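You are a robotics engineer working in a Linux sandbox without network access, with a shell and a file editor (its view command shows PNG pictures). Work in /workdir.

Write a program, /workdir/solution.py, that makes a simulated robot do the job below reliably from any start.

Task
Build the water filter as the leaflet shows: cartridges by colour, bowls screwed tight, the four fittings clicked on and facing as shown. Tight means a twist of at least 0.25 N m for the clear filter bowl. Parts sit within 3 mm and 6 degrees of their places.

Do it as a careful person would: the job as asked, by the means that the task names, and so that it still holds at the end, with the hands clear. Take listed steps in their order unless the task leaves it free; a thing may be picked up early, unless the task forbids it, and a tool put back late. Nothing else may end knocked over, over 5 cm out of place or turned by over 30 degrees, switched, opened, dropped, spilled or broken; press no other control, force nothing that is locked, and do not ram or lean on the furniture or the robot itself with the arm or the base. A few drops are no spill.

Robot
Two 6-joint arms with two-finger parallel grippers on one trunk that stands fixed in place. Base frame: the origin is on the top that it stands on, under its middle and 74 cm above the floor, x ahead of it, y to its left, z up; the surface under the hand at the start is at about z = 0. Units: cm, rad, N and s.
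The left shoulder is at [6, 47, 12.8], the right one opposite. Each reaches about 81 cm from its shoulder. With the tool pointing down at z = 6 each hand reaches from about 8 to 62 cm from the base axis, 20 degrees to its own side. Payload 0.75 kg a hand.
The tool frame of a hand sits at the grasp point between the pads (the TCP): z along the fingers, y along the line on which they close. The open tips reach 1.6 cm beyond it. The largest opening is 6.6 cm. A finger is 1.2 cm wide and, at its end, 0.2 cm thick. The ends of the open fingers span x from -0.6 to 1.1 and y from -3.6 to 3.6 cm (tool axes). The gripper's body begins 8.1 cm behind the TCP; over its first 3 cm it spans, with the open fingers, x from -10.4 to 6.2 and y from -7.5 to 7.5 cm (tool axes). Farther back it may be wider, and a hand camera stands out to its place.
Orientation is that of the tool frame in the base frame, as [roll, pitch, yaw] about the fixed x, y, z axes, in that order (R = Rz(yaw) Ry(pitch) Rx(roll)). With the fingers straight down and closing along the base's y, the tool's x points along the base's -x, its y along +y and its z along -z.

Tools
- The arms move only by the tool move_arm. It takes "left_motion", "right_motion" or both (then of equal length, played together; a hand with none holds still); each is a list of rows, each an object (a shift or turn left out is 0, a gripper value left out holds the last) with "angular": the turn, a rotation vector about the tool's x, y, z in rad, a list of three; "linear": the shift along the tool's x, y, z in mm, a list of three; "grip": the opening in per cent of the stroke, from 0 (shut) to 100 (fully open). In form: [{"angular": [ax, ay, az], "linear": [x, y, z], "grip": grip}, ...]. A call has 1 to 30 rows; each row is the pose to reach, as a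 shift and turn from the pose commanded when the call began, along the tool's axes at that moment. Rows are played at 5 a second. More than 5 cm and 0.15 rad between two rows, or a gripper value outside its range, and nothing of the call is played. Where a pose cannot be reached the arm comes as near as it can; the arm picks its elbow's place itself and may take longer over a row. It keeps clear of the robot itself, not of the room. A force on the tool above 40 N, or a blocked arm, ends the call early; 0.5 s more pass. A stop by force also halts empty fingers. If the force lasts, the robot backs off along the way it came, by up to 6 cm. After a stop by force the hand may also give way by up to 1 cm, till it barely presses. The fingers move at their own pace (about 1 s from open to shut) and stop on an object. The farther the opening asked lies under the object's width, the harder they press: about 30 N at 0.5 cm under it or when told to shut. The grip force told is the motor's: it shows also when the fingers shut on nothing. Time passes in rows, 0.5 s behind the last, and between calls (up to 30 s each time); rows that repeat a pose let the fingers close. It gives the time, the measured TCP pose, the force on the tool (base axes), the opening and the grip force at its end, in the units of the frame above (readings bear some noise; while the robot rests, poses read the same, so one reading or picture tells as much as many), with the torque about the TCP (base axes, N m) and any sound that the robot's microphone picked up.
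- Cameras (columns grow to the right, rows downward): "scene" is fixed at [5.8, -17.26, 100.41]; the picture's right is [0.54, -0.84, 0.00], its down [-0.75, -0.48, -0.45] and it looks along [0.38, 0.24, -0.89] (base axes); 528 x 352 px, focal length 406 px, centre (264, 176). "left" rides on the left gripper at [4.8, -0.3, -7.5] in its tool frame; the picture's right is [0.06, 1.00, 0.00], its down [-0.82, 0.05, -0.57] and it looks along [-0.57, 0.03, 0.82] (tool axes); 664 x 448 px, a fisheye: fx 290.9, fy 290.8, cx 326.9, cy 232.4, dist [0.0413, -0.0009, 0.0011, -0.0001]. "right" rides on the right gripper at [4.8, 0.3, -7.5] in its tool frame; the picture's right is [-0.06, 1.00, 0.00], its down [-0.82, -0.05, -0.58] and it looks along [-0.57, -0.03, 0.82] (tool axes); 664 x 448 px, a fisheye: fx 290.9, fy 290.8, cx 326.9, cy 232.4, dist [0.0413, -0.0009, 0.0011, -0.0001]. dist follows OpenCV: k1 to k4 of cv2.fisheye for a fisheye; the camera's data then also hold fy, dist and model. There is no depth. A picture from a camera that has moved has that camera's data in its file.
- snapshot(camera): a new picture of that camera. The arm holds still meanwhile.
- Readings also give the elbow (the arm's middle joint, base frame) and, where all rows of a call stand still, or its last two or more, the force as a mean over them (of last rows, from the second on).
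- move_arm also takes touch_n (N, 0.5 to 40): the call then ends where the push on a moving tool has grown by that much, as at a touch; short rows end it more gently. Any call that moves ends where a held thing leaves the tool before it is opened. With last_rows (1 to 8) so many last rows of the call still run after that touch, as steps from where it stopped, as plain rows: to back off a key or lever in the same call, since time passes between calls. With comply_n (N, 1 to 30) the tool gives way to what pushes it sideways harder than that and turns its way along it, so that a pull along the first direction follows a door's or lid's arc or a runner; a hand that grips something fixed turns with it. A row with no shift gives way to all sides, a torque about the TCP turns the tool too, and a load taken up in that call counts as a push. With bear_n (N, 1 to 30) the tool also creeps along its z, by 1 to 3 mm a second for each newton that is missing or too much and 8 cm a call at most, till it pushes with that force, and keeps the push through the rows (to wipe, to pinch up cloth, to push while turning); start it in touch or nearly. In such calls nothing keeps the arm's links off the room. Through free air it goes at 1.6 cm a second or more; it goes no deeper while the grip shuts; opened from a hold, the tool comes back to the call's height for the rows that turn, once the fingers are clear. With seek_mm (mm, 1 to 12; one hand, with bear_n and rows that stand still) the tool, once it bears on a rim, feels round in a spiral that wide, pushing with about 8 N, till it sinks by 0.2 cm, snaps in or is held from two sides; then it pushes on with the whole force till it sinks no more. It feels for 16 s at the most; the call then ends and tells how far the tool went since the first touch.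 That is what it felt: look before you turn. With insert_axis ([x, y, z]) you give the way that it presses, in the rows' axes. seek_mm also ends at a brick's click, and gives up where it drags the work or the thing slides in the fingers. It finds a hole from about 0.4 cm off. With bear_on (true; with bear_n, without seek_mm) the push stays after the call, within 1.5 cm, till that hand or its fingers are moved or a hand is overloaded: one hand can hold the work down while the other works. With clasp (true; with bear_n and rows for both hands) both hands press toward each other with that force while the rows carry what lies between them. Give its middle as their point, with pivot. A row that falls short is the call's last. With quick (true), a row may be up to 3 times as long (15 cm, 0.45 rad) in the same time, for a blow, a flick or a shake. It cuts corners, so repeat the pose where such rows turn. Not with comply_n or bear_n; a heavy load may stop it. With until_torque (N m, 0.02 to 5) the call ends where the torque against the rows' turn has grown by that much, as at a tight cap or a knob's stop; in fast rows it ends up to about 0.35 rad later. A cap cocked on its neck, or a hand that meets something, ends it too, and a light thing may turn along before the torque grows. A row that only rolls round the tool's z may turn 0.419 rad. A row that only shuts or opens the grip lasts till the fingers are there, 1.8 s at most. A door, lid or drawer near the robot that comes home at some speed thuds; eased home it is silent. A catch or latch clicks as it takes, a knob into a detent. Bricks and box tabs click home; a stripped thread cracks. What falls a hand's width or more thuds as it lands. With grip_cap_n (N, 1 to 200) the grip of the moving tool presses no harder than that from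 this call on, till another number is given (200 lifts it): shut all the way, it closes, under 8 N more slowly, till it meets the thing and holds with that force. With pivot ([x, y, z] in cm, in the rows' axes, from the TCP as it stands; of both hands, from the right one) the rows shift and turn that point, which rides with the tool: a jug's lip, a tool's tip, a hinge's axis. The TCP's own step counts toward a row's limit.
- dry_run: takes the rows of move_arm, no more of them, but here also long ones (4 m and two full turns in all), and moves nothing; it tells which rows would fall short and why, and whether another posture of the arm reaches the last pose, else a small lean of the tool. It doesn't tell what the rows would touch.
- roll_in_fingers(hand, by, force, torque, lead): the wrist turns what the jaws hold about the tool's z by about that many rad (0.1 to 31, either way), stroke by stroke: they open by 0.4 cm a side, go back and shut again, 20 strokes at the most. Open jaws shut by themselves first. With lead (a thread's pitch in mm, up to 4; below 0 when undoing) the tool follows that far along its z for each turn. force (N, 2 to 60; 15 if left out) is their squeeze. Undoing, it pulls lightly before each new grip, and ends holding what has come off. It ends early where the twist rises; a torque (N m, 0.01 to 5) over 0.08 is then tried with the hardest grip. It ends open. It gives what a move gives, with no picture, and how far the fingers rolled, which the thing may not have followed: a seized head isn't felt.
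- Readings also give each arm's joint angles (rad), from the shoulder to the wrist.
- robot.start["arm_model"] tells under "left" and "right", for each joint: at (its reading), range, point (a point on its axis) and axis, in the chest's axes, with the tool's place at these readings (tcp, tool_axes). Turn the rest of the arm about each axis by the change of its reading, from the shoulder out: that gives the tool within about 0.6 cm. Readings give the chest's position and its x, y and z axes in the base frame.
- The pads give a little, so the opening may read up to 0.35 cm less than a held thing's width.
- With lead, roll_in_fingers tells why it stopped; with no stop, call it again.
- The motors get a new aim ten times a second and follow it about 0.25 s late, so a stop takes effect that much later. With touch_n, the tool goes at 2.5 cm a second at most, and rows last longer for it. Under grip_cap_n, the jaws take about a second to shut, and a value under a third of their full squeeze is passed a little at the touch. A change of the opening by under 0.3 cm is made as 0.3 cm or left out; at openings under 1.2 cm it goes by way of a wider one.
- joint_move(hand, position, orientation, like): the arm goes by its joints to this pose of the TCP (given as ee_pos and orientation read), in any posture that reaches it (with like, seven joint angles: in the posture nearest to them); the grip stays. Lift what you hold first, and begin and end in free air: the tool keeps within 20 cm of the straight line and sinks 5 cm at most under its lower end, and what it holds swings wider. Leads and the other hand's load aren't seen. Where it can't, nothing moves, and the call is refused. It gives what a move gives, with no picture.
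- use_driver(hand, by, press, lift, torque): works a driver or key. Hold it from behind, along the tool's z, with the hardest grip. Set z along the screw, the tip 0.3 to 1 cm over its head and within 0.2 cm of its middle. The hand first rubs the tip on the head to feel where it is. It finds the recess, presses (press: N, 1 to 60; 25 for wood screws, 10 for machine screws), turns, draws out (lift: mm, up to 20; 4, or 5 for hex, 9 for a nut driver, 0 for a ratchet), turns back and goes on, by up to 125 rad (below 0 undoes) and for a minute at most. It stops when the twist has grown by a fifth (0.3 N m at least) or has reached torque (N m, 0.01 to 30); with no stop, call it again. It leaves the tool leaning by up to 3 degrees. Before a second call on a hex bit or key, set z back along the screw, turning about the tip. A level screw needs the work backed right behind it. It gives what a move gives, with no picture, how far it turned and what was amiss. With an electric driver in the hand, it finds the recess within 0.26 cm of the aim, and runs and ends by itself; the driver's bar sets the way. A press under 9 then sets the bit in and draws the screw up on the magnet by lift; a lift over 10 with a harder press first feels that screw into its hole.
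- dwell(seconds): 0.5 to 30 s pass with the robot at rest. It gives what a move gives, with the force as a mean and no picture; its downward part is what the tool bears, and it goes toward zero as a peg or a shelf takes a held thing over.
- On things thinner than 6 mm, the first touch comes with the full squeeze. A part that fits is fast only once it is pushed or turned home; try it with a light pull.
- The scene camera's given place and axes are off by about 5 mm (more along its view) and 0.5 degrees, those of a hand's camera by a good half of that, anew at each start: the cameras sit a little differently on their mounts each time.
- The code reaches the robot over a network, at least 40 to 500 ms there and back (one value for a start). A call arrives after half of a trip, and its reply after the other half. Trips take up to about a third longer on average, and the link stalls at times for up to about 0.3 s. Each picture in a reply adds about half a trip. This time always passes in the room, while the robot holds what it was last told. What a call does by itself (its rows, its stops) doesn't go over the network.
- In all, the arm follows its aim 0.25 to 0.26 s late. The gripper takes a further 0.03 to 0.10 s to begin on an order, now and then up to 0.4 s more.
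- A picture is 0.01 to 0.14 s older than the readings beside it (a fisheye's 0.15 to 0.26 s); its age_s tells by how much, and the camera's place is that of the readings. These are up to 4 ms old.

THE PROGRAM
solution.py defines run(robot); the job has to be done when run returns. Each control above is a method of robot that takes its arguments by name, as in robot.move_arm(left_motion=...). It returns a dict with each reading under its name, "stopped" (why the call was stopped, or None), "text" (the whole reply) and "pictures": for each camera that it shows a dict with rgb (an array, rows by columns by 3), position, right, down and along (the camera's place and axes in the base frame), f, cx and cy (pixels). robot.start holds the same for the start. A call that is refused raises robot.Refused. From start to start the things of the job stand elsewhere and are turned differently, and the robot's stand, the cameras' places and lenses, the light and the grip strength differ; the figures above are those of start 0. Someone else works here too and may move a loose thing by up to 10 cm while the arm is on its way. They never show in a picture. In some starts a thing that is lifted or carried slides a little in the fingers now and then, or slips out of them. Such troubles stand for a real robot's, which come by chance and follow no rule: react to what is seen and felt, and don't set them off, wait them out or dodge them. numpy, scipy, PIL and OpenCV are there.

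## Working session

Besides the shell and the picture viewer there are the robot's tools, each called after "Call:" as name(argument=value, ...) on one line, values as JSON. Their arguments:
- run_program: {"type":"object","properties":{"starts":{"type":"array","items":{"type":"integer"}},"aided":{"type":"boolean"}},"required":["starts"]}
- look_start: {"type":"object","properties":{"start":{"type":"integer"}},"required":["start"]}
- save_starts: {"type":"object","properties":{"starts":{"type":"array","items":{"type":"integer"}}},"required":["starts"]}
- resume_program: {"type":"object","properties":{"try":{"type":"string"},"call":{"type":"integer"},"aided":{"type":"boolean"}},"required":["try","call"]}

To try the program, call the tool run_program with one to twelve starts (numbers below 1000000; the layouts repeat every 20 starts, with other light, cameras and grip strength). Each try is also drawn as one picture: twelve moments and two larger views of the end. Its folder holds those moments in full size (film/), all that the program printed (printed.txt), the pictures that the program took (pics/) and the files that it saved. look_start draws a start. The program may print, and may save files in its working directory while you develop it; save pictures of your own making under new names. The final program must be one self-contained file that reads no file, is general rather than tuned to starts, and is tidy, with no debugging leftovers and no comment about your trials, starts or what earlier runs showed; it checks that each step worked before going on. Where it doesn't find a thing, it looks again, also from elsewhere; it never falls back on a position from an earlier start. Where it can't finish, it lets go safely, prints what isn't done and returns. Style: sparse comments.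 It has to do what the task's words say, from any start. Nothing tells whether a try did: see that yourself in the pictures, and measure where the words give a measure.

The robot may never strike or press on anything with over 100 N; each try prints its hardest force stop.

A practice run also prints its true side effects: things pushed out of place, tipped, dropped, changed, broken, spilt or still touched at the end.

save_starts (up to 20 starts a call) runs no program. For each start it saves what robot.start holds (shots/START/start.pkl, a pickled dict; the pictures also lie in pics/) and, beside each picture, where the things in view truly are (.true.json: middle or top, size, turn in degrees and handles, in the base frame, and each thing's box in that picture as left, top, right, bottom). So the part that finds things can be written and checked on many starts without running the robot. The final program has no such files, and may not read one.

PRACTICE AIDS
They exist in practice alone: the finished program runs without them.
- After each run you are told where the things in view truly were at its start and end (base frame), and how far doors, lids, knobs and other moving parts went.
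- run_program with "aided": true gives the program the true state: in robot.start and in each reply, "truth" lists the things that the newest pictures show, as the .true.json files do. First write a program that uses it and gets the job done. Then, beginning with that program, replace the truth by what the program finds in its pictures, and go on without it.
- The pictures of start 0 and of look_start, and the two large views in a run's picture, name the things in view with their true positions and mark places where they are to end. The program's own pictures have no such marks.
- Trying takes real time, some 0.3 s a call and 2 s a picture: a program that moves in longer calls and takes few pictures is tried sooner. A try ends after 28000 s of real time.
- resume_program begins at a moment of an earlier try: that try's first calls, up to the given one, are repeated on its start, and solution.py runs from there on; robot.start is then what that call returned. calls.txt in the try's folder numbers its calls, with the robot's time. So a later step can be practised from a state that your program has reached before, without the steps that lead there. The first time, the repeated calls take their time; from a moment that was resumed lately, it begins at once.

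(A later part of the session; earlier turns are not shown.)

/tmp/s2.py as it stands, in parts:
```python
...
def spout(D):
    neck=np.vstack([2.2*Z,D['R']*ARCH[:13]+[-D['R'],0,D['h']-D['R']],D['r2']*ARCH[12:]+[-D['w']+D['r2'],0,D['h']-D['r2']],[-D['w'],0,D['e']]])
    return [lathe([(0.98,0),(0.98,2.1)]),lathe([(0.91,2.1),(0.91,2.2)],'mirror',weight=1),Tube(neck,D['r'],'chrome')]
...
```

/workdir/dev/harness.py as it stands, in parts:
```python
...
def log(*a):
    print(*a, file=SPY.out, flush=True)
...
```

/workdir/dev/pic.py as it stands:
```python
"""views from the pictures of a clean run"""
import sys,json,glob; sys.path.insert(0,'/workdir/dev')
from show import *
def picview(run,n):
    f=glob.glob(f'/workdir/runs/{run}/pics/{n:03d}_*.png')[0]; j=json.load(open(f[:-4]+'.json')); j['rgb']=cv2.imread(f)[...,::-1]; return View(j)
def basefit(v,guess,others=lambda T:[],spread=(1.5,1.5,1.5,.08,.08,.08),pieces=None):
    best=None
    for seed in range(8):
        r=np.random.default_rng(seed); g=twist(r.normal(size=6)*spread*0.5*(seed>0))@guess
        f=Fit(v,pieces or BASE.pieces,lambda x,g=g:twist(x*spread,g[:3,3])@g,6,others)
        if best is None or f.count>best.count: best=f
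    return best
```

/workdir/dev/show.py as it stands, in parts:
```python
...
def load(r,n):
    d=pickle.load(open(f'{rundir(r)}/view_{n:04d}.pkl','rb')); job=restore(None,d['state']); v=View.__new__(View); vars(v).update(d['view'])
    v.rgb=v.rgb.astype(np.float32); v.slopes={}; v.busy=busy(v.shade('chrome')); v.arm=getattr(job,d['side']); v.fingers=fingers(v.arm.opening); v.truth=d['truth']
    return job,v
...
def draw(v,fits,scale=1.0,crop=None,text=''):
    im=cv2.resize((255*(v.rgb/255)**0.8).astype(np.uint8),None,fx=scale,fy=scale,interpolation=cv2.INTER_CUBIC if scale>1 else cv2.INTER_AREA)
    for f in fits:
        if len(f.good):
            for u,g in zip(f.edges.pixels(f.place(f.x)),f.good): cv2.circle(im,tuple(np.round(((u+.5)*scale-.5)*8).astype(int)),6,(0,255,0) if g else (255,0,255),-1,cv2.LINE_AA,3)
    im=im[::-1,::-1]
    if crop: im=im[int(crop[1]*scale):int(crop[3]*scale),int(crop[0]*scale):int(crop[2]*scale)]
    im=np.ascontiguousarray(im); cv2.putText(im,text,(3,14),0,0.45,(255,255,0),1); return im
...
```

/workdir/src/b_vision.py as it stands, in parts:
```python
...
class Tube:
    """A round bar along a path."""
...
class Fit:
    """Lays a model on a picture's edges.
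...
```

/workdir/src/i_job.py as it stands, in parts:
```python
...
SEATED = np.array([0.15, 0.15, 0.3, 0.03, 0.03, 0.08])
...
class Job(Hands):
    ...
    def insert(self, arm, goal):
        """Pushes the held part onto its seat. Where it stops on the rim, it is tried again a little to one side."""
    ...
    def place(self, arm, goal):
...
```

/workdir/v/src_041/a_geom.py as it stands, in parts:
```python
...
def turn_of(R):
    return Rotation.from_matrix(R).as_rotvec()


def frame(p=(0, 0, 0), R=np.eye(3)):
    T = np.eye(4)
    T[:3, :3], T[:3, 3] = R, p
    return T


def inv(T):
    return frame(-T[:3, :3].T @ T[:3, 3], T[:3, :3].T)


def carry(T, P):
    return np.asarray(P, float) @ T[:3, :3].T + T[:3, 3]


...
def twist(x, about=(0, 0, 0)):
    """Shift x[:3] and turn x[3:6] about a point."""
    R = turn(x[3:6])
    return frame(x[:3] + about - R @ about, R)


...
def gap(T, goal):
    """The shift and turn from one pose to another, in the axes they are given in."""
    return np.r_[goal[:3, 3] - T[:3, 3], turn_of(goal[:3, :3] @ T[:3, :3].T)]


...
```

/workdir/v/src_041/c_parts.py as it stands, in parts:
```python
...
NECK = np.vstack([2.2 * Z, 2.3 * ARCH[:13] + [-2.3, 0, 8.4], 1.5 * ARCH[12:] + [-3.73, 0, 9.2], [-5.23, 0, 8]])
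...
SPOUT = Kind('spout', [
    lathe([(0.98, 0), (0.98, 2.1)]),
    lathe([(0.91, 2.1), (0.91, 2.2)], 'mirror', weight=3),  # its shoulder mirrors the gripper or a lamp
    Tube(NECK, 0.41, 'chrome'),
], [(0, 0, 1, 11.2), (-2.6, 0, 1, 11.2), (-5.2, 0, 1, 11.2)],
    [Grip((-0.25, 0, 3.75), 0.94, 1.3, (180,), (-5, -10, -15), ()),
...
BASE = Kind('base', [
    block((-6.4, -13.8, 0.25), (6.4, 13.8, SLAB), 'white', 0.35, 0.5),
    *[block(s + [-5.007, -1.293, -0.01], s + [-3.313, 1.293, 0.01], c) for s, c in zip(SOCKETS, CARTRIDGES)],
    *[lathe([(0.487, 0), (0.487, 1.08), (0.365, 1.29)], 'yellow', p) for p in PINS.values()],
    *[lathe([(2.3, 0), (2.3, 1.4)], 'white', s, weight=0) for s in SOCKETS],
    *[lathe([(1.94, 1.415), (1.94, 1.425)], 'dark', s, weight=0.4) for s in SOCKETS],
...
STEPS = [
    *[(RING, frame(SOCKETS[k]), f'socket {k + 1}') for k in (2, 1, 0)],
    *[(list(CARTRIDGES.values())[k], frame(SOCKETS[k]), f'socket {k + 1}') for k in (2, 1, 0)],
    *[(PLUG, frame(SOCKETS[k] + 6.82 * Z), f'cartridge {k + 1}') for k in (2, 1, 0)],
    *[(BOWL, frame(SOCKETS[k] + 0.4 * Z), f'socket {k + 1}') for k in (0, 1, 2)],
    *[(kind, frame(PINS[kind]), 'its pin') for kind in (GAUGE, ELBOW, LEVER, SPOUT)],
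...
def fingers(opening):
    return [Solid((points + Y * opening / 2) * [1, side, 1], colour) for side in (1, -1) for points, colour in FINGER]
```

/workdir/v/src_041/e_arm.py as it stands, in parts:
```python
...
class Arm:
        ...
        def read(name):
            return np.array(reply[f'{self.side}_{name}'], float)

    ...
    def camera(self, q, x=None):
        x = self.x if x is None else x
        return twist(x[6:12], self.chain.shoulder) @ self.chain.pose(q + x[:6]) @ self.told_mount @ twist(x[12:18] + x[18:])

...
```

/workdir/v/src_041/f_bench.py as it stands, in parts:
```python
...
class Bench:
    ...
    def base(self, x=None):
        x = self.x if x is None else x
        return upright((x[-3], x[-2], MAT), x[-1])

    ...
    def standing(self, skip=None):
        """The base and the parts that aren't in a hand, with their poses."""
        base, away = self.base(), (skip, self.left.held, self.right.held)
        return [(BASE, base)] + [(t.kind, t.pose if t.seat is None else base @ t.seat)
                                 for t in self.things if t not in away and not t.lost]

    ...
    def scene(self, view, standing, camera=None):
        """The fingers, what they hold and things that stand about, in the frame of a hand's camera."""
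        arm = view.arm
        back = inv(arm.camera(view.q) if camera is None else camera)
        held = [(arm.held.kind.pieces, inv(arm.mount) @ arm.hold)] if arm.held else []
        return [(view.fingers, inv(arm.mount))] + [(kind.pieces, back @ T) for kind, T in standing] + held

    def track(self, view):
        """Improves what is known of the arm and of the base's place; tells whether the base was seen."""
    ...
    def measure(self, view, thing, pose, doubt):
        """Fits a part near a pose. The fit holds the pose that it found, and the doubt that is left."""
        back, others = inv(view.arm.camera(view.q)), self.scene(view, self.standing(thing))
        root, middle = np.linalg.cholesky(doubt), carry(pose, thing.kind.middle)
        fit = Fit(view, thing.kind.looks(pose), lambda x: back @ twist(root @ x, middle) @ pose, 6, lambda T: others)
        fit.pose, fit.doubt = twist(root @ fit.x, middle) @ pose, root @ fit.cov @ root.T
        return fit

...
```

View /workdir/v/a.png

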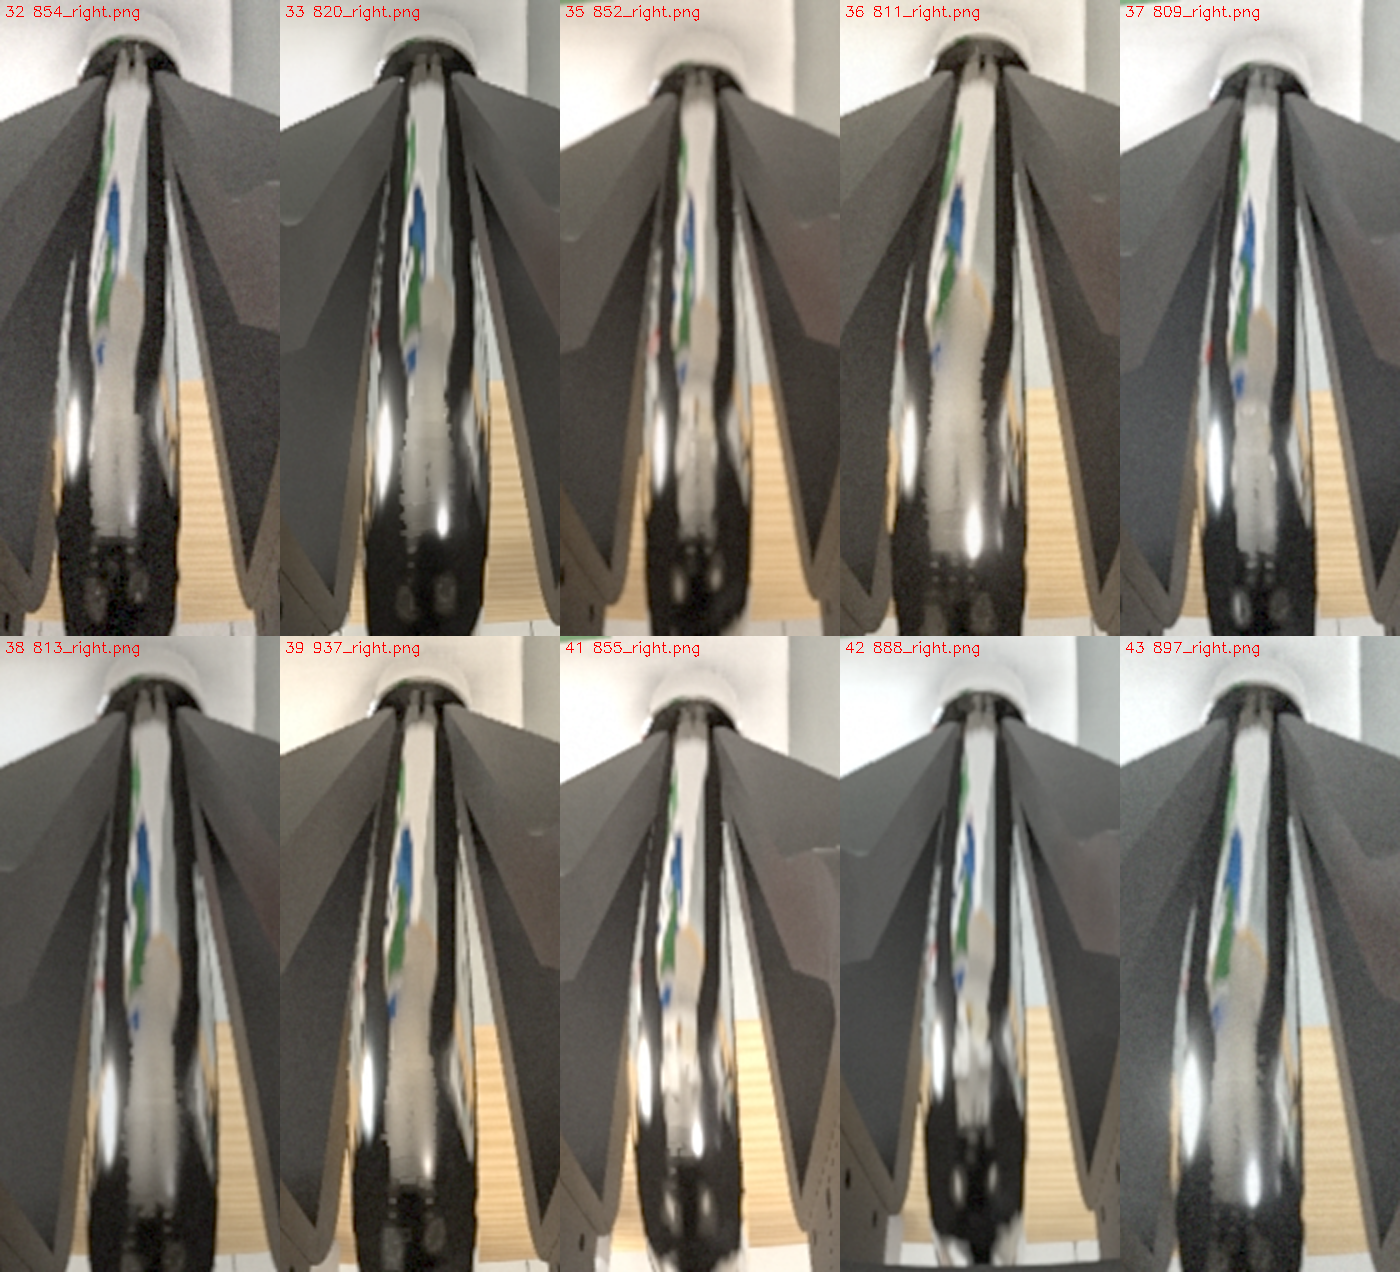

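```bash
cd /workdir; cat > /tmp/sy2.py <<'E'
import sys; sys.path.insert(0,'/workdir/dev')
from pic import *
import show
np.set_printoptions(precision=2,suppress=True,linewidth=200)
seat=STEPS[15][1]
rest=[(k,s) for k,s,_ in STEPS[9:15]]
ims=[]
after={32:-2.3,33:-4.9,35:-2.9,36:-1.4,37:-.2,38:-2.5,39:-2.2,41:.6,42:-4,43:-1.8}
D=[]
for s in after:
    N=sorted(int(f.split('/')[-1].split('_')[0]) for f in glob.glob(f'/workdir/runs/041_start{s}/pics/*_right.png'))
    n=N[-2] if s in (33,39) else N[-5]
    v=picview(f'041_start{s}',n)
    hand=seat@SPOUT.grips[0].hand(180,-5)
    mount=frame((4.8,0.3,-7.5),np.array([[-0.06,1,0],[-0.82,-0.05,-0.58],[-0.57,-0.03,0.82]]).T); mount[:3,:3]=Rotation.from_matrix(mount[:3,:3]).as_matrix()
    ff=Fit(v,fingers(0.87),lambda x:twist(x*[.3,.3,.35,.005,.005,.005])@inv(mount),6,lambda T:[]); fing=(fingers(0.87),ff.place(ff.x))
    guess=fing[1]@inv(hand)
    oth=lambda T:[fing]+[(k.pieces,T@t) for k,t in rest]
    f=basefit(v,guess,oth,(.5,.5,.5,.02,.02,.02)); B=f.place(f.x)
    D.append((s,n,after[s],B,fing[1],ff.share,f.share))
pickle.dump(D,open('/tmp/sy2.pkl','wb'))
E
time python3 /tmp/sy2.py
cat > /tmp/sy3.py <<'E'
import sys; sys.path.insert(0,'/workdir/dev')
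from pic import *
np.set_printoptions(precision=2,suppress=True,linewidth=200)
seat=STEPS[15][1]; ims=[]
for s,n,after,B,F,a,b in pickle.load(open('/tmp/sy2.pkl','rb')):
    v=picview(f'041_start{s}',n); fing=(fingers(0.87),F)
    spread=np.array([.1,.05,.5,.01,.01,.08])
    P=[*SPOUT.pieces[:2],Tube(NECK[:9],.47,None),Tube(NECK[8:20],.47,'dark'),Tube(NECK[19:],.47,None)]
    g=Fit(v,P,lambda x:B@seat@twist(x*spread,(0,0,3.5)),6,lambda T:[fing])
    off=inv(B@seat)@g.place(g.x); h=inv(F)@g.place(g.x)
    print(s,after,f'{a:.2f} {b:.2f} {g.share:.2f} p{off[:3,3]} r{np.degrees(turn_of(off[:3,:3]))} hold {h[:3,3]} {np.degrees(turn_of(inv(inv(SPOUT.grips[0].hand(180,-5)))[:3,:3]@h[:3,:3]))}')
    im=draw(v,[g],2.0,(269,0,409,318),f'{s}'); ims.append(im[...,::-1])
cv2.imwrite('/workdir/v/a.png',np.vstack([np.hstack(ims[i:i+5]) for i in range(0,len(ims),5)]))
E
python3 /tmp/sy3.py
```

```text
32 -2.3 0.49 0.81 0.90 p[-0.06 -0.02  0.13] r[0.02 0.05 0.51] hold [ 0.17 -0.03  4.38] [-0.2   1.17  0.4 ]
33 -4.9 0.52 0.82 0.88 p[ 0.02 -0.01 -0.01] r[-0.3  -0.13 -2.63] hold [0.25 0.24 4.56] [-0.45 -0.22 -2.38]
35 -2.9 0.58 0.81 0.82 p[-0.03 -0.02 -0.01] r[ 0.04 -0.03  0.2 ] hold [ 0.02 -0.2   4.81] [0.   0.31 0.42]
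36 -1.4 0.45 0.79 0.79 p[ 0.04  0.06 -0.07] r[-0.05  0.08 -2.52] hold [0.66 0.22 4.17] [-0.67  1.13 -2.76]
37 -0.2 0.51 0.82 1.00 p[-0.01  0.04 -0.07] r[ 0.12  0.   -0.11] hold [-0.07 -0.13  4.76] [-0.21  0.22 -0.51]
38 -2.5 0.39 0.79 0.66 p[0.05 0.04 0.34] r[ 0.1  -0.04  0.42] hold [ 0.82 -0.07  3.85] [-0.26  0.27  0.32]
39 -2.2 0.58 0.81 0.97 p[ 0.03  0.02 -0.14] r[-0.1   0.03 -0.81] hold [-0.03 -0.14  4.52] [-0.32 -0.03 -0.5 ]
41 0.6 0.53 0.79 0.99 p[-0.02  0.02 -0.02] r[ 0.26 -0.01 -0.5 ] hold [-0.18 -0.17  5.16] [ 0.38 -0.09 -0.37]
42 -4 0.60 0.83 0.93 p[-0.01  0.03  0.02] r[-0.06 -0.06 -1.68] hold [-0.12 -0.13  5.28] [-0.48 -0.36 -1.14]
43 -1.8 0.57 0.82 0.97 p[ 0.03  0.06 -0.09] r[-0.1  -0.02 -2.62] hold [ 0.11 -0.02  4.53] [ 0.07 -0.31 -2.38]
real	0m8.274s
user	0m15.857s
sys	0m0.132s
```

View /workdir/v/a.png

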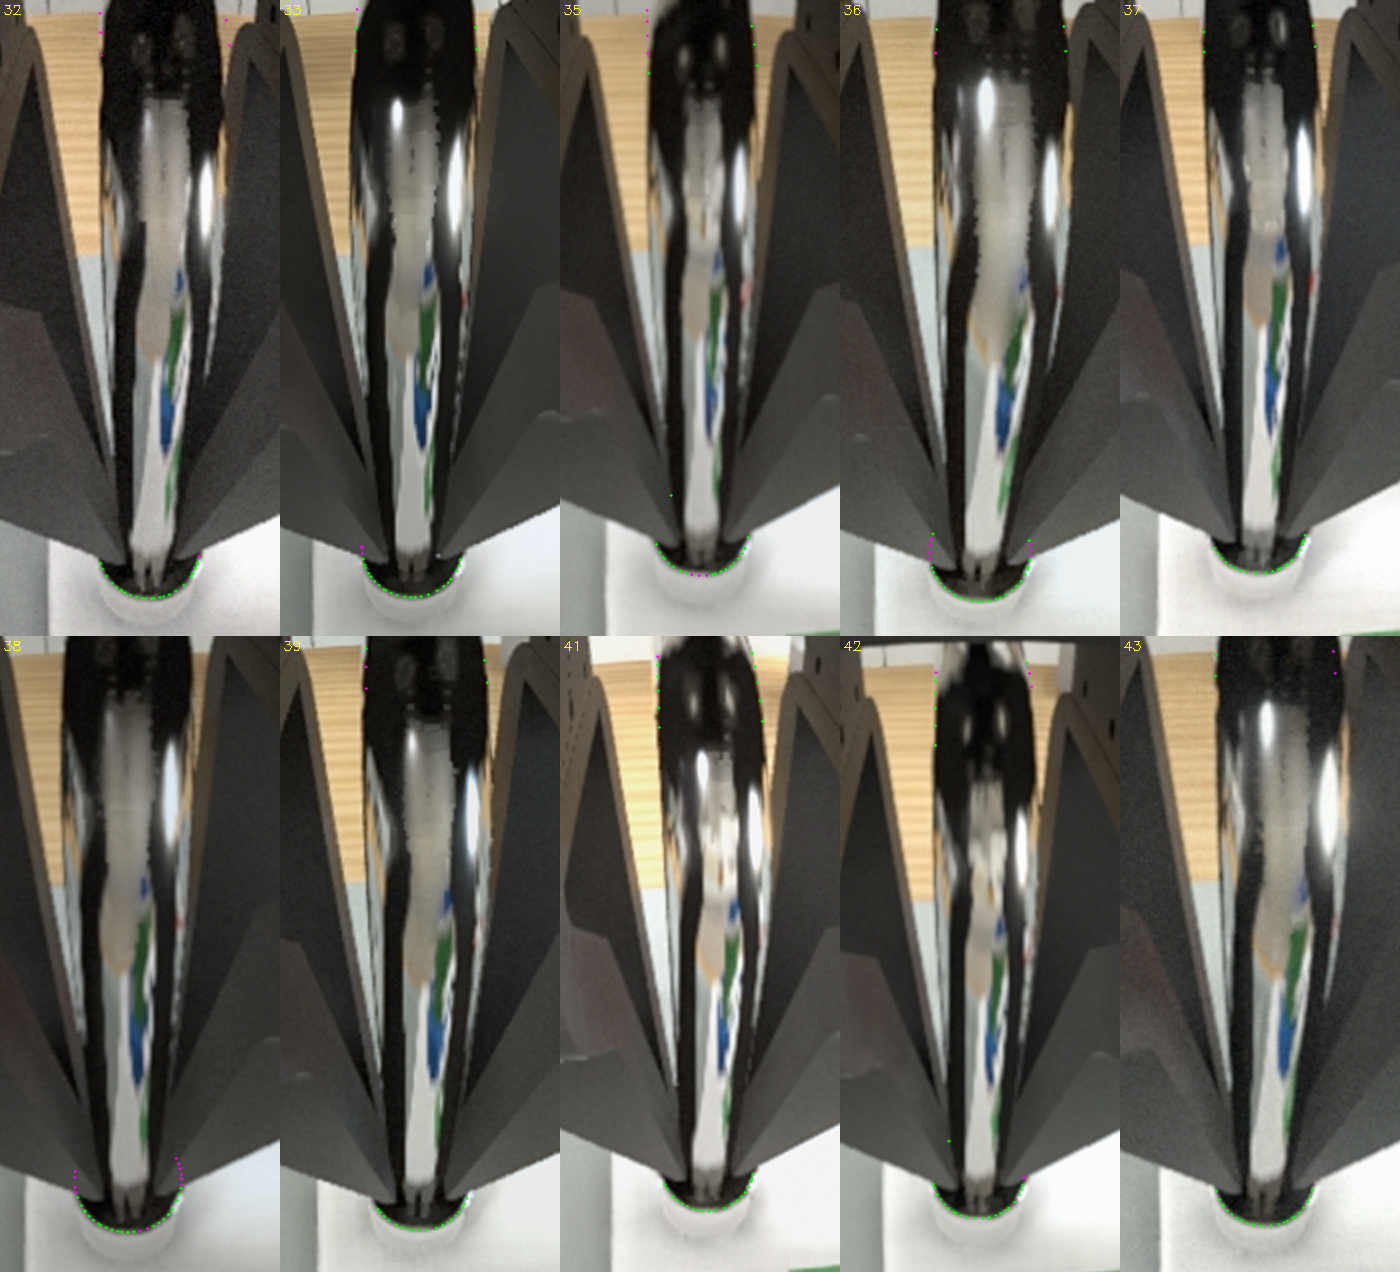

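```bash
cd /workdir; cat > /tmp/sy4.py <<'E'
import sys; sys.path.insert(0,'/workdir/dev')
from show import *
import re
np.set_printoptions(precision=2,suppress=True,linewidth=200)
for d in sorted(glob.glob('/workdir/runs/040_*')+glob.glob('/workdir/runs/034_*')):
    L=open(d+'/log.txt').read()
    if '===== spout' not in L: continue
    L=L.split('===== spout')[1]; r=d.split('/')[-1]
    ns=list(dict.fromkeys(int(x) for x in re.findall(r'fit (\d+) spout',L)))[:2]
    rev=re.findall(r'REVIEW spout.*?yaw (\S+)',L)
    try: job,v=load(r,ns[0])
    except Exception as e: print(r,e); continue
    t=next(t for t in job.things if t.kind is SPOUT); job.track(v); out=[]
    for spread in (np.array([.8,.8,.1,.006,.006,.05]),np.array([.8,.8,.2,.04,.04,.08])):
        f=job.measure(v,t,t.pose,np.diag(spread**2)); o=inv(job.base())@f.pose
        out.append(f'{f.share:.2f} z{o[2,3]:.2f} r{np.degrees(turn_of(o[:3,:3]))}')
    print(r,ns,*out,rev,sep=' | ')
E
python3 /tmp/sy4.py
```

```text
034_start0 | [172, 174] | 0.81 z0.07 r[ 0.71 -5.51 -1.59] | 0.73 z0.18 r[ 1.1  -5.8  -1.92] | ['-0.5', '-1.6']
034_start1 | [168, 172] | 0.74 z0.10 r[ 0.81 -5.59 -0.76] | 0.80 z0.21 r[ 1.12 -5.75 -1.37] | ['0.4', '3.4', '-1.6']
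034_start2 | [215, 219] | 0.77 z0.12 r[ 0.84 -5.6  -1.59] | 0.83 z0.25 r[ 1.12 -6.03 -1.98] | ['0.1', '-1.0']
034_start3 | [175, 179] | 0.78 z0.06 r[ 0.8  -5.5  -1.46] | 0.80 z0.19 r[ 1.1  -5.64 -1.83] | ['1.7', '1.6']
034_start4 | [176, 180] | 0.82 z0.09 r[ 0.74 -5.62 -1.35] | 0.83 z0.24 r[ 1.14 -6.31 -1.81] | ['-1.7', '-1.3']
034_start5 | [171, 175] | 0.69 z0.05 r[ 0.7  -5.48 -1.25] | 0.73 z0.25 r[ 1.14 -5.78 -1.7 ] | ['0.6', '0.6']
034_start6 | [180, 184] | 0.77 z0.07 r[ 0.91 -5.52 -1.22] | 0.73 z0.20 r[ 1.19 -5.85 -1.83] | ['-0.5']
034_start7 | [177, 181] | 0.81 z0.07 r[ 0.73 -5.53 -1.29] | 0.82 z0.24 r[ 0.98 -5.38 -1.65] | ['0.2']
040_start0 | [136, 140] | 0.82 z0.14 r[ 0.49 -5.71 -1.51] | 0.85 z0.27 r[ 0.67 -6.14 -1.79] | ['-0.8', '-1.6']
040_start1 | [133, 137] | 0.76 z0.13 r[ 0.7  -5.69 -0.6 ] | 0.82 z0.19 r[ 1.28 -5.13 -1.91] | ['-0.9', '-1.3']
040_start2 | [166, 170] | 0.74 z0.09 r[ 0.85 -5.57 -1.76] | 0.79 z0.19 r[ 0.99 -5.86 -1.96] | ['2.0', '1.4']
040_start3 | [136, 140] | 0.79 z0.06 r[ 0.59 -5.43 -1.41] | 0.83 z0.26 r[ 0.97 -5.77 -1.68] | ['0.2', '1.2']
040_start4 | [143, 145] | 0.77 z0.06 r[ 0.68 -5.48 -1.24] | 0.85 z0.20 r[ 1.05 -6.   -1.84] | ['-0.5', '-0.7']
040_start5 | [139, 143] | 0.79 z0.05 r[ 0.62 -5.45 -1.08] | 0.82 z0.23 r[ 1.   -5.43 -1.48] | ['-0.9', '1.0', '1.3']
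040_start6 | [136, 140] | 0.81 z0.10 r[ 0.74 -5.53 -1.1 ] | 0.78 z0.23 r[ 1.09 -5.67 -1.71] | ['0.1', '-2.5', '-2.7']
040_start7 | [140, 142] | 0.79 z0.10 r[ 0.66 -5.47 -1.21] | 0.83 z0.20 r[ 1.03 -5.03 -1.81] | ['1.4', '1.6', '4.0']
```

```bash
cd /workdir; cat > /tmp/sy5.py <<'E'
import sys; sys.path.insert(0,'/workdir/dev')
from pic import *
import re
np.set_printoptions(precision=2,suppress=True,linewidth=200)
seat=STEPS[15][1]
for d in sorted(glob.glob('/workdir/runs/040_*')+glob.glob('/workdir/runs/031_*')):
    L=open(d+'/log.txt').read()
    if '===== spout' not in L: continue
    L=L.split('===== spout')[1]; r=d.split('/')[-1]
    for n,txt in re.findall(r'\n(\d+) REVIEW spout (.*?) truth',L)[-2:]:
        try: job,v=load(r,int(n))
        except Exception as e: print(r,e); continue
        t=next(t for t in job.things if t.kind is SPOUT); job.track(v)
        G=inv(v.arm.camera(v.q))@job.base(); others=job.standing(t)[1:]
        oth=lambda T: job.scene(v,others,job.base()@inv(T))
        f=basefit(v,G,oth,(.8,.8,.8,.03,.03,.03)); B=f.place(f.x); res=[]
        for C in (G,B):
            g=Fit(v,SPOUT.pieces,lambda x:C@twist(x*SEATED,carry(seat,SPOUT.middle))@seat,6,lambda T:oth(C)+[(BASE.pieces,C)])
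            off=inv(C@seat)@g.place(g.x); res.append(f'{g.share:.2f} p{off[:3,3]} r{np.degrees(turn_of(off[:3,:3]))}')
        print(r,n,txt[-20:],*res,gap(inv(G),inv(B))*[1,1,1,57,57,57],sep=' | ',flush=True)
E
python3 /tmp/sy5.py
```

```text
031_start10 [Errno 2] No such file or directory: '/workdir/runs/031_start10/view_0778.pkl'
031_start10 [Errno 2] No such file or directory: '/workdir/runs/031_start10/view_0790.pkl'
031_start11 [Errno 2] No such file or directory: '/workdir/runs/031_start11/view_0982.pkl'
031_start11 [Errno 2] No such file or directory: '/workdir/runs/031_start11/view_0992.pkl'
031_start12 [Errno 2] No such file or directory: '/workdir/runs/031_start12/view_0804.pkl'
031_start13 [Errno 2] No such file or directory: '/workdir/runs/031_start13/view_0815.pkl'
031_start13 [Errno 2] No such file or directory: '/workdir/runs/031_start13/view_0825.pkl'
031_start14 [Errno 2] No such file or directory: '/workdir/runs/031_start14/view_0786.pkl'
031_start14 [Errno 2] No such file or directory: '/workdir/runs/031_start14/view_0796.pkl'
031_start15 [Errno 2] No such file or directory: '/workdir/runs/031_start15/view_0773.pkl'
031_start15 [Errno 2] No such file or directory: '/workdir/runs/031_start15/view_0785.pkl'
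031_start16 [Errno 2] No such file or directory: '/workdir/runs/031_start16/view_0834.pkl'
031_start16 [Errno 2] No such file or directory: '/workdir/runs/031_start16/view_0846.pkl'
031_start17 [Errno 2] No such file or directory: '/workdir/runs/031_start17/view_0769.pkl'
031_start17 [Errno 2] No such file or directory: '/workdir/runs/031_start17/view_0781.pkl'
031_start18 [Errno 2] No such file or directory: '/workdir/runs/031_start18/view_0828.pkl'
031_start18 [Errno 2] No such file or directory: '/workdir/runs/031_start18/view_0838.pkl'
031_start19 [Errno 2] No such file or directory: '/workdir/runs/031_start19/view_0818.pkl'
031_start8 [Errno 2] No such file or directory: '/workdir/runs/031_start8/view_0938.pkl'
031_start8 [Errno 2] No such file or directory: '/workdir/runs/031_start8/view_0952.pkl'
031_start9 [Errno 2] No such file or directory: '/workdir/runs/031_start9/view_0878.pkl'
031_start9 [Errno 2] No such file or directory: '/workdir/runs/031_start9/view_0890.pkl'
040_start0 | 175 | 7] tilt 0.9 yaw -0.8 | 0.73 p[-0.2  -0.04  0.25] r[ 0.44  0.8  -0.84] | 0.72 p[-0.19 -0.05  0.26] r[ 0.42  0.78 -0.85] | [ 0.05  0.    0.02 -0.03  0.12  0.01]
040_start0 | 187 | 3] tilt 0.7 yaw -1.6 | 0.66 p[0.1  0.03 0.02] r[ 0.65 -0.36 -1.59] | 0.66 p[0.1  0.03 0.03] r[ 0.65 -0.37 -1.59] | [ 0.03 -0.    0.    0.    0.07 -0.01]
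040_start1 | 176 | 7] tilt 1.2 yaw -0.9 | 0.62 p[-0.28 -0.05  0.16] r[ 0.38  1.18 -0.92] | 0.62 p[-0.28 -0.06  0.18] r[ 0.3   1.18 -0.9 ] | [ 0.02  0.01  0.03 -0.05  0.06 -0.01]
040_start1 | 191 |  ] tilt 0.1 yaw -1.3 | 0.63 p[ 0.01 -0.07  0.09] r[ 0.02  0.02 -1.27] | 0.62 p[-0.   -0.08  0.11] r[-0.09  0.08 -1.28] | [ 0.03  0.02  0.04 -0.07  0.08 -0.01]
040_start2 | 244 | 03] tilt 1.3 yaw 2.0 | 0.62 p[-0.24 -0.    0.03] r[0.43 1.07 2.  ] | 0.58 p[-0.24 -0.02  0.04] r[0.33 1.18 1.96] | [-0.03  0.01  0.02 -0.03 -0.08 -0.01]
040_start2 | 256 | 1 ] tilt 0.7 yaw 1.4 | 0.68 p[0.12 0.03 0.09] r[ 0.69 -0.42  1.41] | 0.67 p[0.13 0.03 0.12] r[ 0.78 -0.56  1.36] | [-0.02 -0.02  0.01  0.03 -0.05 -0.  ]
040_start3 | 166 | 27] tilt 0.9 yaw 0.2 | 0.82 p[-0.23 -0.06  0.26] r[0.35 0.89 0.23] | 0.82 p[-0.24 -0.06  0.25] r[0.37 0.92 0.22] | [-0.04 -0.01  0.01  0.02 -0.1  -0.01]
040_start3 | 178 | 16] tilt 1.0 yaw 1.2 | 0.72 p[0.11 0.06 0.16] r[ 0.91 -0.38  1.21] | 0.71 p[0.11 0.06 0.16] r[ 0.89 -0.37  1.2 ] | [-0.    0.    0.01 -0.02 -0.   -0.01]
040_start4 | 243 | 4] tilt 1.2 yaw -0.5 | 0.69 p[-0.26  0.    0.23] r[ 0.47  1.13 -0.45] | 0.70 p[-0.26  0.01  0.23] r[ 0.58  1.18 -0.44] | [-0.03 -0.04 -0.02  0.09 -0.05 -0.03]
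040_start4 | 255 | 1] tilt 0.8 yaw -0.7 | 0.65 p[0.11 0.04 0.13] r[ 0.73 -0.51 -0.69] | 0.68 p[0.09 0.04 0.09] r[ 0.88 -0.4  -0.78] | [-0.06 -0.05 -0.03  0.12 -0.13 -0.01]
040_start5 | 274 | 37] tilt 0.5 yaw 1.0 | 0.82 p[-0.15 -0.02  0.34] r[0.31 0.43 1.1 ] | 0.82 p[-0.19 -0.04  0.34] r[0.24 0.62 0.96] | [ 0.03  0.    0.03 -0.03  0.12 -0.07]
040_start5 | 286 | 11] tilt 0.7 yaw 1.3 | 0.74 p[ 0.11 -0.    0.11] r[ 0.46 -0.53  1.25] | 0.76 p[0.09 0.   0.11] r[ 0.52 -0.48  1.18] | [-0.   -0.02  0.    0.03  0.03 -0.07]
040_start6 | 259 | 5] tilt 0.8 yaw -2.5 | 0.76 p[-0.23 -0.01  0.34] r[ 0.39  0.78 -2.46] | 0.74 p[-0.23 -0.01  0.32] r[ 0.38  0.78 -2.51] | [ 0.05  0.01  0.01 -0.02  0.13 -0.01]
040_start6 | 274 | 9] tilt 0.4 yaw -2.7 | 0.67 p[ 0.04 -0.01  0.17] r[ 0.41 -0.21 -2.7 ] | 0.71 p[ 0.05 -0.02  0.17] r[ 0.48 -0.22 -2.67] | [-0.01 -0.04 -0.03  0.1  -0.01 -0.01]
040_start7 | 253 | 1 ] tilt 1.4 yaw 1.6 | 0.68 p[-0.28 -0.05  0.1 ] r[-0.35  1.33  1.56] | 0.69 p[-0.27 -0.05  0.14] r[-0.25  1.17  1.62] | [-0.   -0.04 -0.03  0.11  0.   -0.02]
040_start7 | 265 | 2 ] tilt 1.0 yaw 4.0 | 0.63 p[0.12 0.07 0.18] r[ 0.88 -0.22  4.  ] | 0.67 p[0.12 0.05 0.17] r[ 0.85 -0.16  3.99] | [ 0.03 -0.03 -0.01  0.06  0.08 -0.01]
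```

```bash
cd /workdir; grep -h "REVIEW end plug" runs/031_*/log.txt runs/038_*/log.txt runs/040_*/log.txt | sed -E 's/.*REVIEW end plug //; s/ base .*\(.water filter base.,/ B/; s/truth \(.blue end plug.,//' | cut -c1-150; echo; grep -h "REVIEW .* cartridge" runs/031_*/log.txt | sed -E 's/.*REVIEW //; s/ base .*\(.water filter base.,/ B/; s/truth \(.* filter cartridge.,//' | cut -c1-150
```

```text
[0.03 0.07 0.01] tilt 1.1 yaw -0.3  [41.8, -7.1, 11.6], -131.0, 1) B [39.5, 1.4, 3.3], -91.0, 0)]
[-0.02  0.04  0.03] tilt 1.1 yaw -0.3  [41.9, 1.5, 11.6], -130.0, 1) B [39.5, 1.4, 3.3], -91.0, 0)]
[ 0.   -0.03  0.03] tilt 0.5 yaw -0.1  [42.1, 10.0, 11.6], -92.0, 1) B [39.5, 1.4, 3.3], -91.0, 0)]
[-0.01  0.03 -0.01] tilt 1.1 yaw -0.0  [42.0, -10.9, 11.6], -137.0, 0) B [39.4, -2.5, 3.3], -88.0, 0)]
[-0.03  0.04  0.09] tilt 2.1 yaw -0.3  [41.8, -2.3, 11.7], -118.0, 2) B [39.4, -2.5, 3.3], -88.0, 0)]
[0.01 0.02 0.03] tilt 0.3 yaw 0.1  [41.6, 6.2, 11.6], -108.0, 0) B [39.4, -2.5, 3.3], -88.0, 0)]
[-0.05 -0.   -0.  ] tilt 0.8 yaw -0.3  [38.4, -12.4, 11.6], -139.0, 0) B [35.9, -3.9, 3.3], -88.0, 0)]
[ 0.05 -0.04 -0.03] tilt 0.4 yaw 0.5  [38.3, -3.8, 11.6], -128.0, 0) B [35.9, -3.9, 3.3], -88.0, 0)]
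[-0.01  0.01 -0.01] tilt 0.3 yaw 0.4  [38.0, 4.8, 11.6], -77.0, 0) B [35.9, -3.9, 3.3], -88.0, 0)]
[ 0.01  0.01 -0.02] tilt 0.5 yaw 0.1  [34.0, -7.5, 11.6], -140.0, 0) B [31.6, 1.0, 3.3], -90.0, 0)]
[-0.   -0.02 -0.  ] tilt 0.4 yaw -0.0  [34.0, 1.0, 11.6], -109.0, 0) B [31.6, 1.0, 3.3], -90.0, 0)]
[-0.01 -0.02  0.02] tilt 0.4 yaw -0.2  [34.0, 9.6, 11.6], -90.0, 1) B [31.6, 1.0, 3.3], -90.0, 0)]
[-0.03  0.06  0.  ] tilt 1.2 yaw -0.3  [41.0, -11.0, 11.6], -143.0, 1) B [39.2, -2.4, 3.3], -93.0, 0)]
[-0.04 -0.   -0.02] tilt 0.3 yaw 0.5  [41.5, -2.5, 11.6], -123.0, 0) B [39.2, -2.4, 3.3], -93.0, 0)]
[-0.03  0.01  0.02] tilt 0.8 yaw 0.5  [42.0, 6.1, 11.6], -114.0, 0) B [39.2, -2.4, 3.3], -93.0, 0)]
[-0.01  0.06  0.06] tilt 2.7 yaw -0.2  [37.9, -12.1, 11.7], -134.0, 3) B [35.2, -3.8, 3.3], -87.0, 0)]
[-0.16  0.19  0.04] tilt 2.2 yaw -0.0  [37.3, -3.5, 11.7], -128.0, 2) B [35.2, -3.8, 3.3], -87.0, 0)]
[-0.01 -0.   -0.03] tilt 1.0 yaw -0.5  [37.2, 4.9, 11.6], -109.0, 0) B [35.2, -3.8, 3.3], -87.0, 0)]
[ 0.01 -0.03  0.08] tilt 0.8 yaw 0.5  [36.1, -11.5, 11.7], -145.0, 1) B [33.8, -3.0, 3.3], -90.0, 0)]
[ 0.02 -0.02 -0.03] tilt 1.0 yaw -0.0  [36.1, -2.9, 11.6], -119.0, 1) B [33.8, -3.0, 3.3], -90.0, 0)]
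[-0.03 -0.02  0.01] tilt 1.1 yaw 0.4  [36.0, 5.6, 11.6], -99.0, 1) B [33.8, -3.0, 3.3], -90.0, 0)]
[-0.01  0.01 -0.03] tilt 0.6 yaw 0.0  [37.0, -13.5, 11.6], -160.0, 0) B [34.5, -5.0, 3.3], -88.0, 0)]
[-0.05  0.04 -0.02] tilt 1.1 yaw 0.1  [36.8, -4.9, 11.6], -138.0, 1) B [34.5, -5.0, 3.3], -88.0, 0)]
[-0.07  0.08  0.08] tilt 0.4 yaw 0.1  [36.5, 3.8, 11.6], -109.0, 0) B [34.5, -5.0, 3.3], -88.0, 0)]
[ 0.    0.01 -0.03] tilt 1.3 yaw 0.3  [37.2, -11.1, 11.6], -141.0, 1) B [34.7, -2.8, 3.3], -88.0, 0)]
[-0.02 -0.   -0.01] tilt 0.6 yaw -0.0  [37.0, -2.7, 11.6], -128.0, 0) B [34.7, -2.8, 3.3], -88.0, 0)]
[-0.02  0.04  0.01] tilt 0.9 yaw 0.4  [36.7, 6.0, 11.6], -98.0, 1) B [34.7, -2.8, 3.3], -88.0, 0)]
[-0.05  0.09 -0.01] tilt 2.0 yaw -0.3  [43.4, -10.7, 11.6], -139.0, 2) B [41.3, -2.3, 3.3], -91.0, 0)]
[ 0.01  0.07 -0.02] tilt 1.0 yaw 0.5  [43.7, -2.2, 11.6], -131.0, 1) B [41.3, -2.3, 3.3], -91.0, 0)]
[-0.09  0.13  0.05] tilt 1.6 yaw 0.2  [43.8, 6.5, 11.7], -112.0, 2) B [41.3, -2.3, 3.3], -91.0, 0)]
[ 0.07 -0.1   0.02] tilt 1.2 yaw 0.1  [37.7, -13.2, 11.7], -147.0, 1) B [35.0, -4.5, 3.3], -88.0, 0)]
[-0.01  0.03 -0.01] tilt 0.7 yaw 0.2  [37.4, -4.4, 11.6], -128.0, 1) B [35.0, -4.5, 3.3], -88.0, 0)]
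[0.   0.01 0.01] tilt 0.3 yaw -0.2  [37.2, 4.2, 11.6], -96.0, 0) B [35.0, -4.5, 3.3], -88.0, 0)]
[-0.04  0.12  0.02] tilt 1.6 yaw -0.2  [33.9, -7.9, 11.7], -140.0, 1) B [31.4, 0.5, 3.3], -89.0, 0)]
[-0.01 -0.01 -0.01] tilt 0.4 yaw 0.2  [33.8, 0.5, 11.6], -129.0, 0) B [31.4, 0.5, 3.3], -89.0, 0)]
[ 0.01 -0.03 -0.01] tilt 0.3 yaw 0.1  [33.7, 9.1, 11.6], -90.0, 0) B [31.4, 0.5, 3.3], -89.0, 0)]

green cartridge [-0.04  0.05  0.05] tilt 1.1 yaw -0.4  [41.7, -7.2, 7.5], -131.0, 1) B [39.5, 1.4, 3.3], -91.0, 0)]
black cartridge [0.01 0.01 0.  ] tilt 0.1 yaw -0.7  [41.9, 1.4, 7.5], -114.0, 0) B [39.5, 1.4, 3.3], -91.0, 0)]
yellow cartridge [-0.03  0.02 -0.02] tilt 0.3 yaw 0.6  [42.1, 10.0, 7.5], -92.0, 0) B [39.5, 1.4, 3.3], -91.0, 0)]
green cartridge [-0.04  0.08  0.04] tilt 0.1 yaw -1.2  [42.1, -11.0, 7.5], -138.0, 0) B [39.4, -2.5, 3.3], -88.0, 0)]
black cartridge [-0.02  0.05  0.01] tilt 0.1 yaw -0.5  [41.8, -2.4, 7.5], -124.0, 0) B [39.4, -2.5, 3.3], -88.0, 0)]
yellow cartridge [-0.08  0.03  0.02] tilt 0.5 yaw 2.0  [41.6, 6.2, 7.5], -103.0, 0) B [39.4, -2.5, 3.3], -88.0, 0)]
green cartridge [-0.06  0.07  0.02] tilt 0.2 yaw -1.4  [38.5, -12.4, 7.5], -139.0, 0) B [35.9, -3.9, 3.3], -88.0, 0)]
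black cartridge [-0.03  0.02  0.01] tilt 0.1 yaw -0.9  [38.2, -3.8, 7.5], -135.0, 0) B [35.9, -3.9, 3.3], -88.0, 0)]
yellow cartridge [-0.09  0.05  0.01] tilt 0.5 yaw 0.2  [38.0, 4.8, 7.5], -101.0, 0) B [35.9, -3.9, 3.3], -88.0, 0)]
green cartridge [-0.06  0.04  0.03] tilt 0.1 yaw -1.5  [34.0, -7.6, 7.5], -141.0, 0) B [31.6, 1.0, 3.3], -90.0, 0)]
black cartridge [-0.05  0.01  0.01] tilt 0.2 yaw 0.6  [34.0, 1.0, 7.5], -116.0, 0) B [31.6, 1.0, 3.3], -90.0, 0)]
yellow cartridge [-0.06 -0.03 -0.01] tilt 0.6 yaw 0.4  [34.0, 9.6, 7.5], -92.0, 0) B [31.6, 1.0, 3.3], -90.0, 0)]
green cartridge [-0.01 -0.    0.03] tilt 1.2 yaw -0.3  [41.1, -11.0, 7.5], -144.0, 1) B [39.2, -2.4, 3.3], -93.0, 0)]
black cartridge [-0.05  0.04  0.02] tilt 0.1 yaw 0.3  [41.5, -2.5, 7.5], -135.0, 0) B [39.2, -2.4, 3.3], -93.0, 0)]
yellow cartridge [-0.07  0.02 -0.01] tilt 0.2 yaw 0.2  [42.0, 6.1, 7.5], -100.0, 0) B [39.2, -2.4, 3.3], -93.0, 0)]
green cartridge [0.02 0.03 0.04] tilt 1.1 yaw -0.3  [37.9, -12.2, 7.5], -138.0, 1) B [35.2, -3.8, 3.3], -87.0, 0)]
black cartridge [ 0.01 -0.   -0.  ] tilt 0.3 yaw -0.1  [37.6, -3.7, 7.5], -138.0, 0) B [35.2, -3.8, 3.3], -87.0, 0)]
yellow cartridge [-0.01 -0.01 -0.01] tilt 0.3 yaw -0.2  [37.2, 4.9, 7.5], -98.0, 0) B [35.2, -3.8, 3.3], -87.0, 0)]
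green cartridge [-0.02  0.02  0.04] tilt 0.4 yaw -0.2  [36.2, -11.6, 7.5], -150.0, 0) B [33.8, -3.0, 3.3], -90.0, 0)]
black cartridge [-0.03  0.03  0.02] tilt 0.3 yaw -0.2  [36.1, -2.9, 7.5], -131.0, 0) B [33.8, -3.0, 3.3], -90.0, 0)]
yellow cartridge [-0.04  0.02  0.01] tilt 0.4 yaw 1.1  [36.1, 5.7, 7.5], -89.0, 0) B [33.8, -3.0, 3.3], -90.0, 0)]
green cartridge [-0.04  0.03  0.05] tilt 1.0 yaw -0.0  [37.1, -13.5, 7.5], -148.0, 1) B [34.5, -5.0, 3.3], -88.0, 0)]
black cartridge [-0.06  0.06  0.05] tilt 0.1 yaw 0.2  [36.8, -4.9, 7.5], -130.0, 0) B [34.5, -5.0, 3.3], -88.0, 0)]
yellow cartridge [-0.03  0.03 -0.02] tilt 0.4 yaw 0.0  [36.6, 3.7, 7.5], -97.0, 0) B [34.5, -5.0, 3.3], -88.0, 0)]
green cartridge [-0.03  0.05  0.02] tilt 0.3 yaw -0.4  [37.3, -11.3, 7.5], -150.0, 0) B [34.7, -2.8, 3.3], -88.0, 0)]
black cartridge [-0.02  0.04  0.04] tilt 1.0 yaw -1.5  [37.0, -2.6, 7.5], -140.0, 1) B [34.7, -2.8, 3.3], -88.0, 0)]
yellow cartridge [-0.04  0.01 -0.02] tilt 0.2 yaw 0.4  [36.8, 5.9, 7.5], -97.0, 0) B [34.7, -2.8, 3.3], -88.0, 0)]
green cartridge [-0.02  0.07  0.04] tilt 0.6 yaw -0.8  [43.5, -10.9, 7.5], -142.0, 0) B [41.3, -2.3, 3.3], -91.0, 0)]
black cartridge [-0.06  0.07  0.04] tilt 0.5 yaw -0.1  [43.7, -2.3, 7.5], -132.0, 1) B [41.3, -2.3, 3.3], -91.0, 0)]
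yellow cartridge [-0.06  0.03  0.06] tilt 0.8 yaw 0.1  [43.9, 6.3, 7.5], -98.0, 1) B [41.3, -2.3, 3.3], -91.0, 0)]
green cartridge [-0.03  0.04  0.03] tilt 0.9 yaw -0.0  [37.6, -13.0, 7.5], -151.0, 0) B [35.0, -4.5, 3.3], -88.0, 0)]
black cartridge [-0.05  0.07  0.02] tilt 0.2 yaw -1.4  [37.4, -4.4, 7.5], -138.0, 0) B [35.0, -4.5, 3.3], -88.0, 0)]
yellow cartridge [-0.03  0.04 -0.01] tilt 0.3 yaw 0.3  [37.2, 4.2, 7.5], -89.0, 0) B [35.0, -4.5, 3.3], -88.0, 0)]
green cartridge [-0.04  0.06  0.03] tilt 0.4 yaw -0.4  [33.9, -8.1, 7.5], -142.0, 0) B [31.4, 0.5, 3.3], -89.0, 0)]
black cartridge [-0.01  0.03  0.01] tilt 0.1 yaw -0.2  [33.8, 0.5, 7.5], -114.0, 0) B [31.4, 0.5, 3.3], -89.0, 0)]
yellow cartridge [-0.06 -0.01  0.03] tilt 0.4 yaw 0.6  [33.7, 9.1, 7.5], -92.0, 0) B [31.4, 0.5, 3.3], -89.0, 0)]
```

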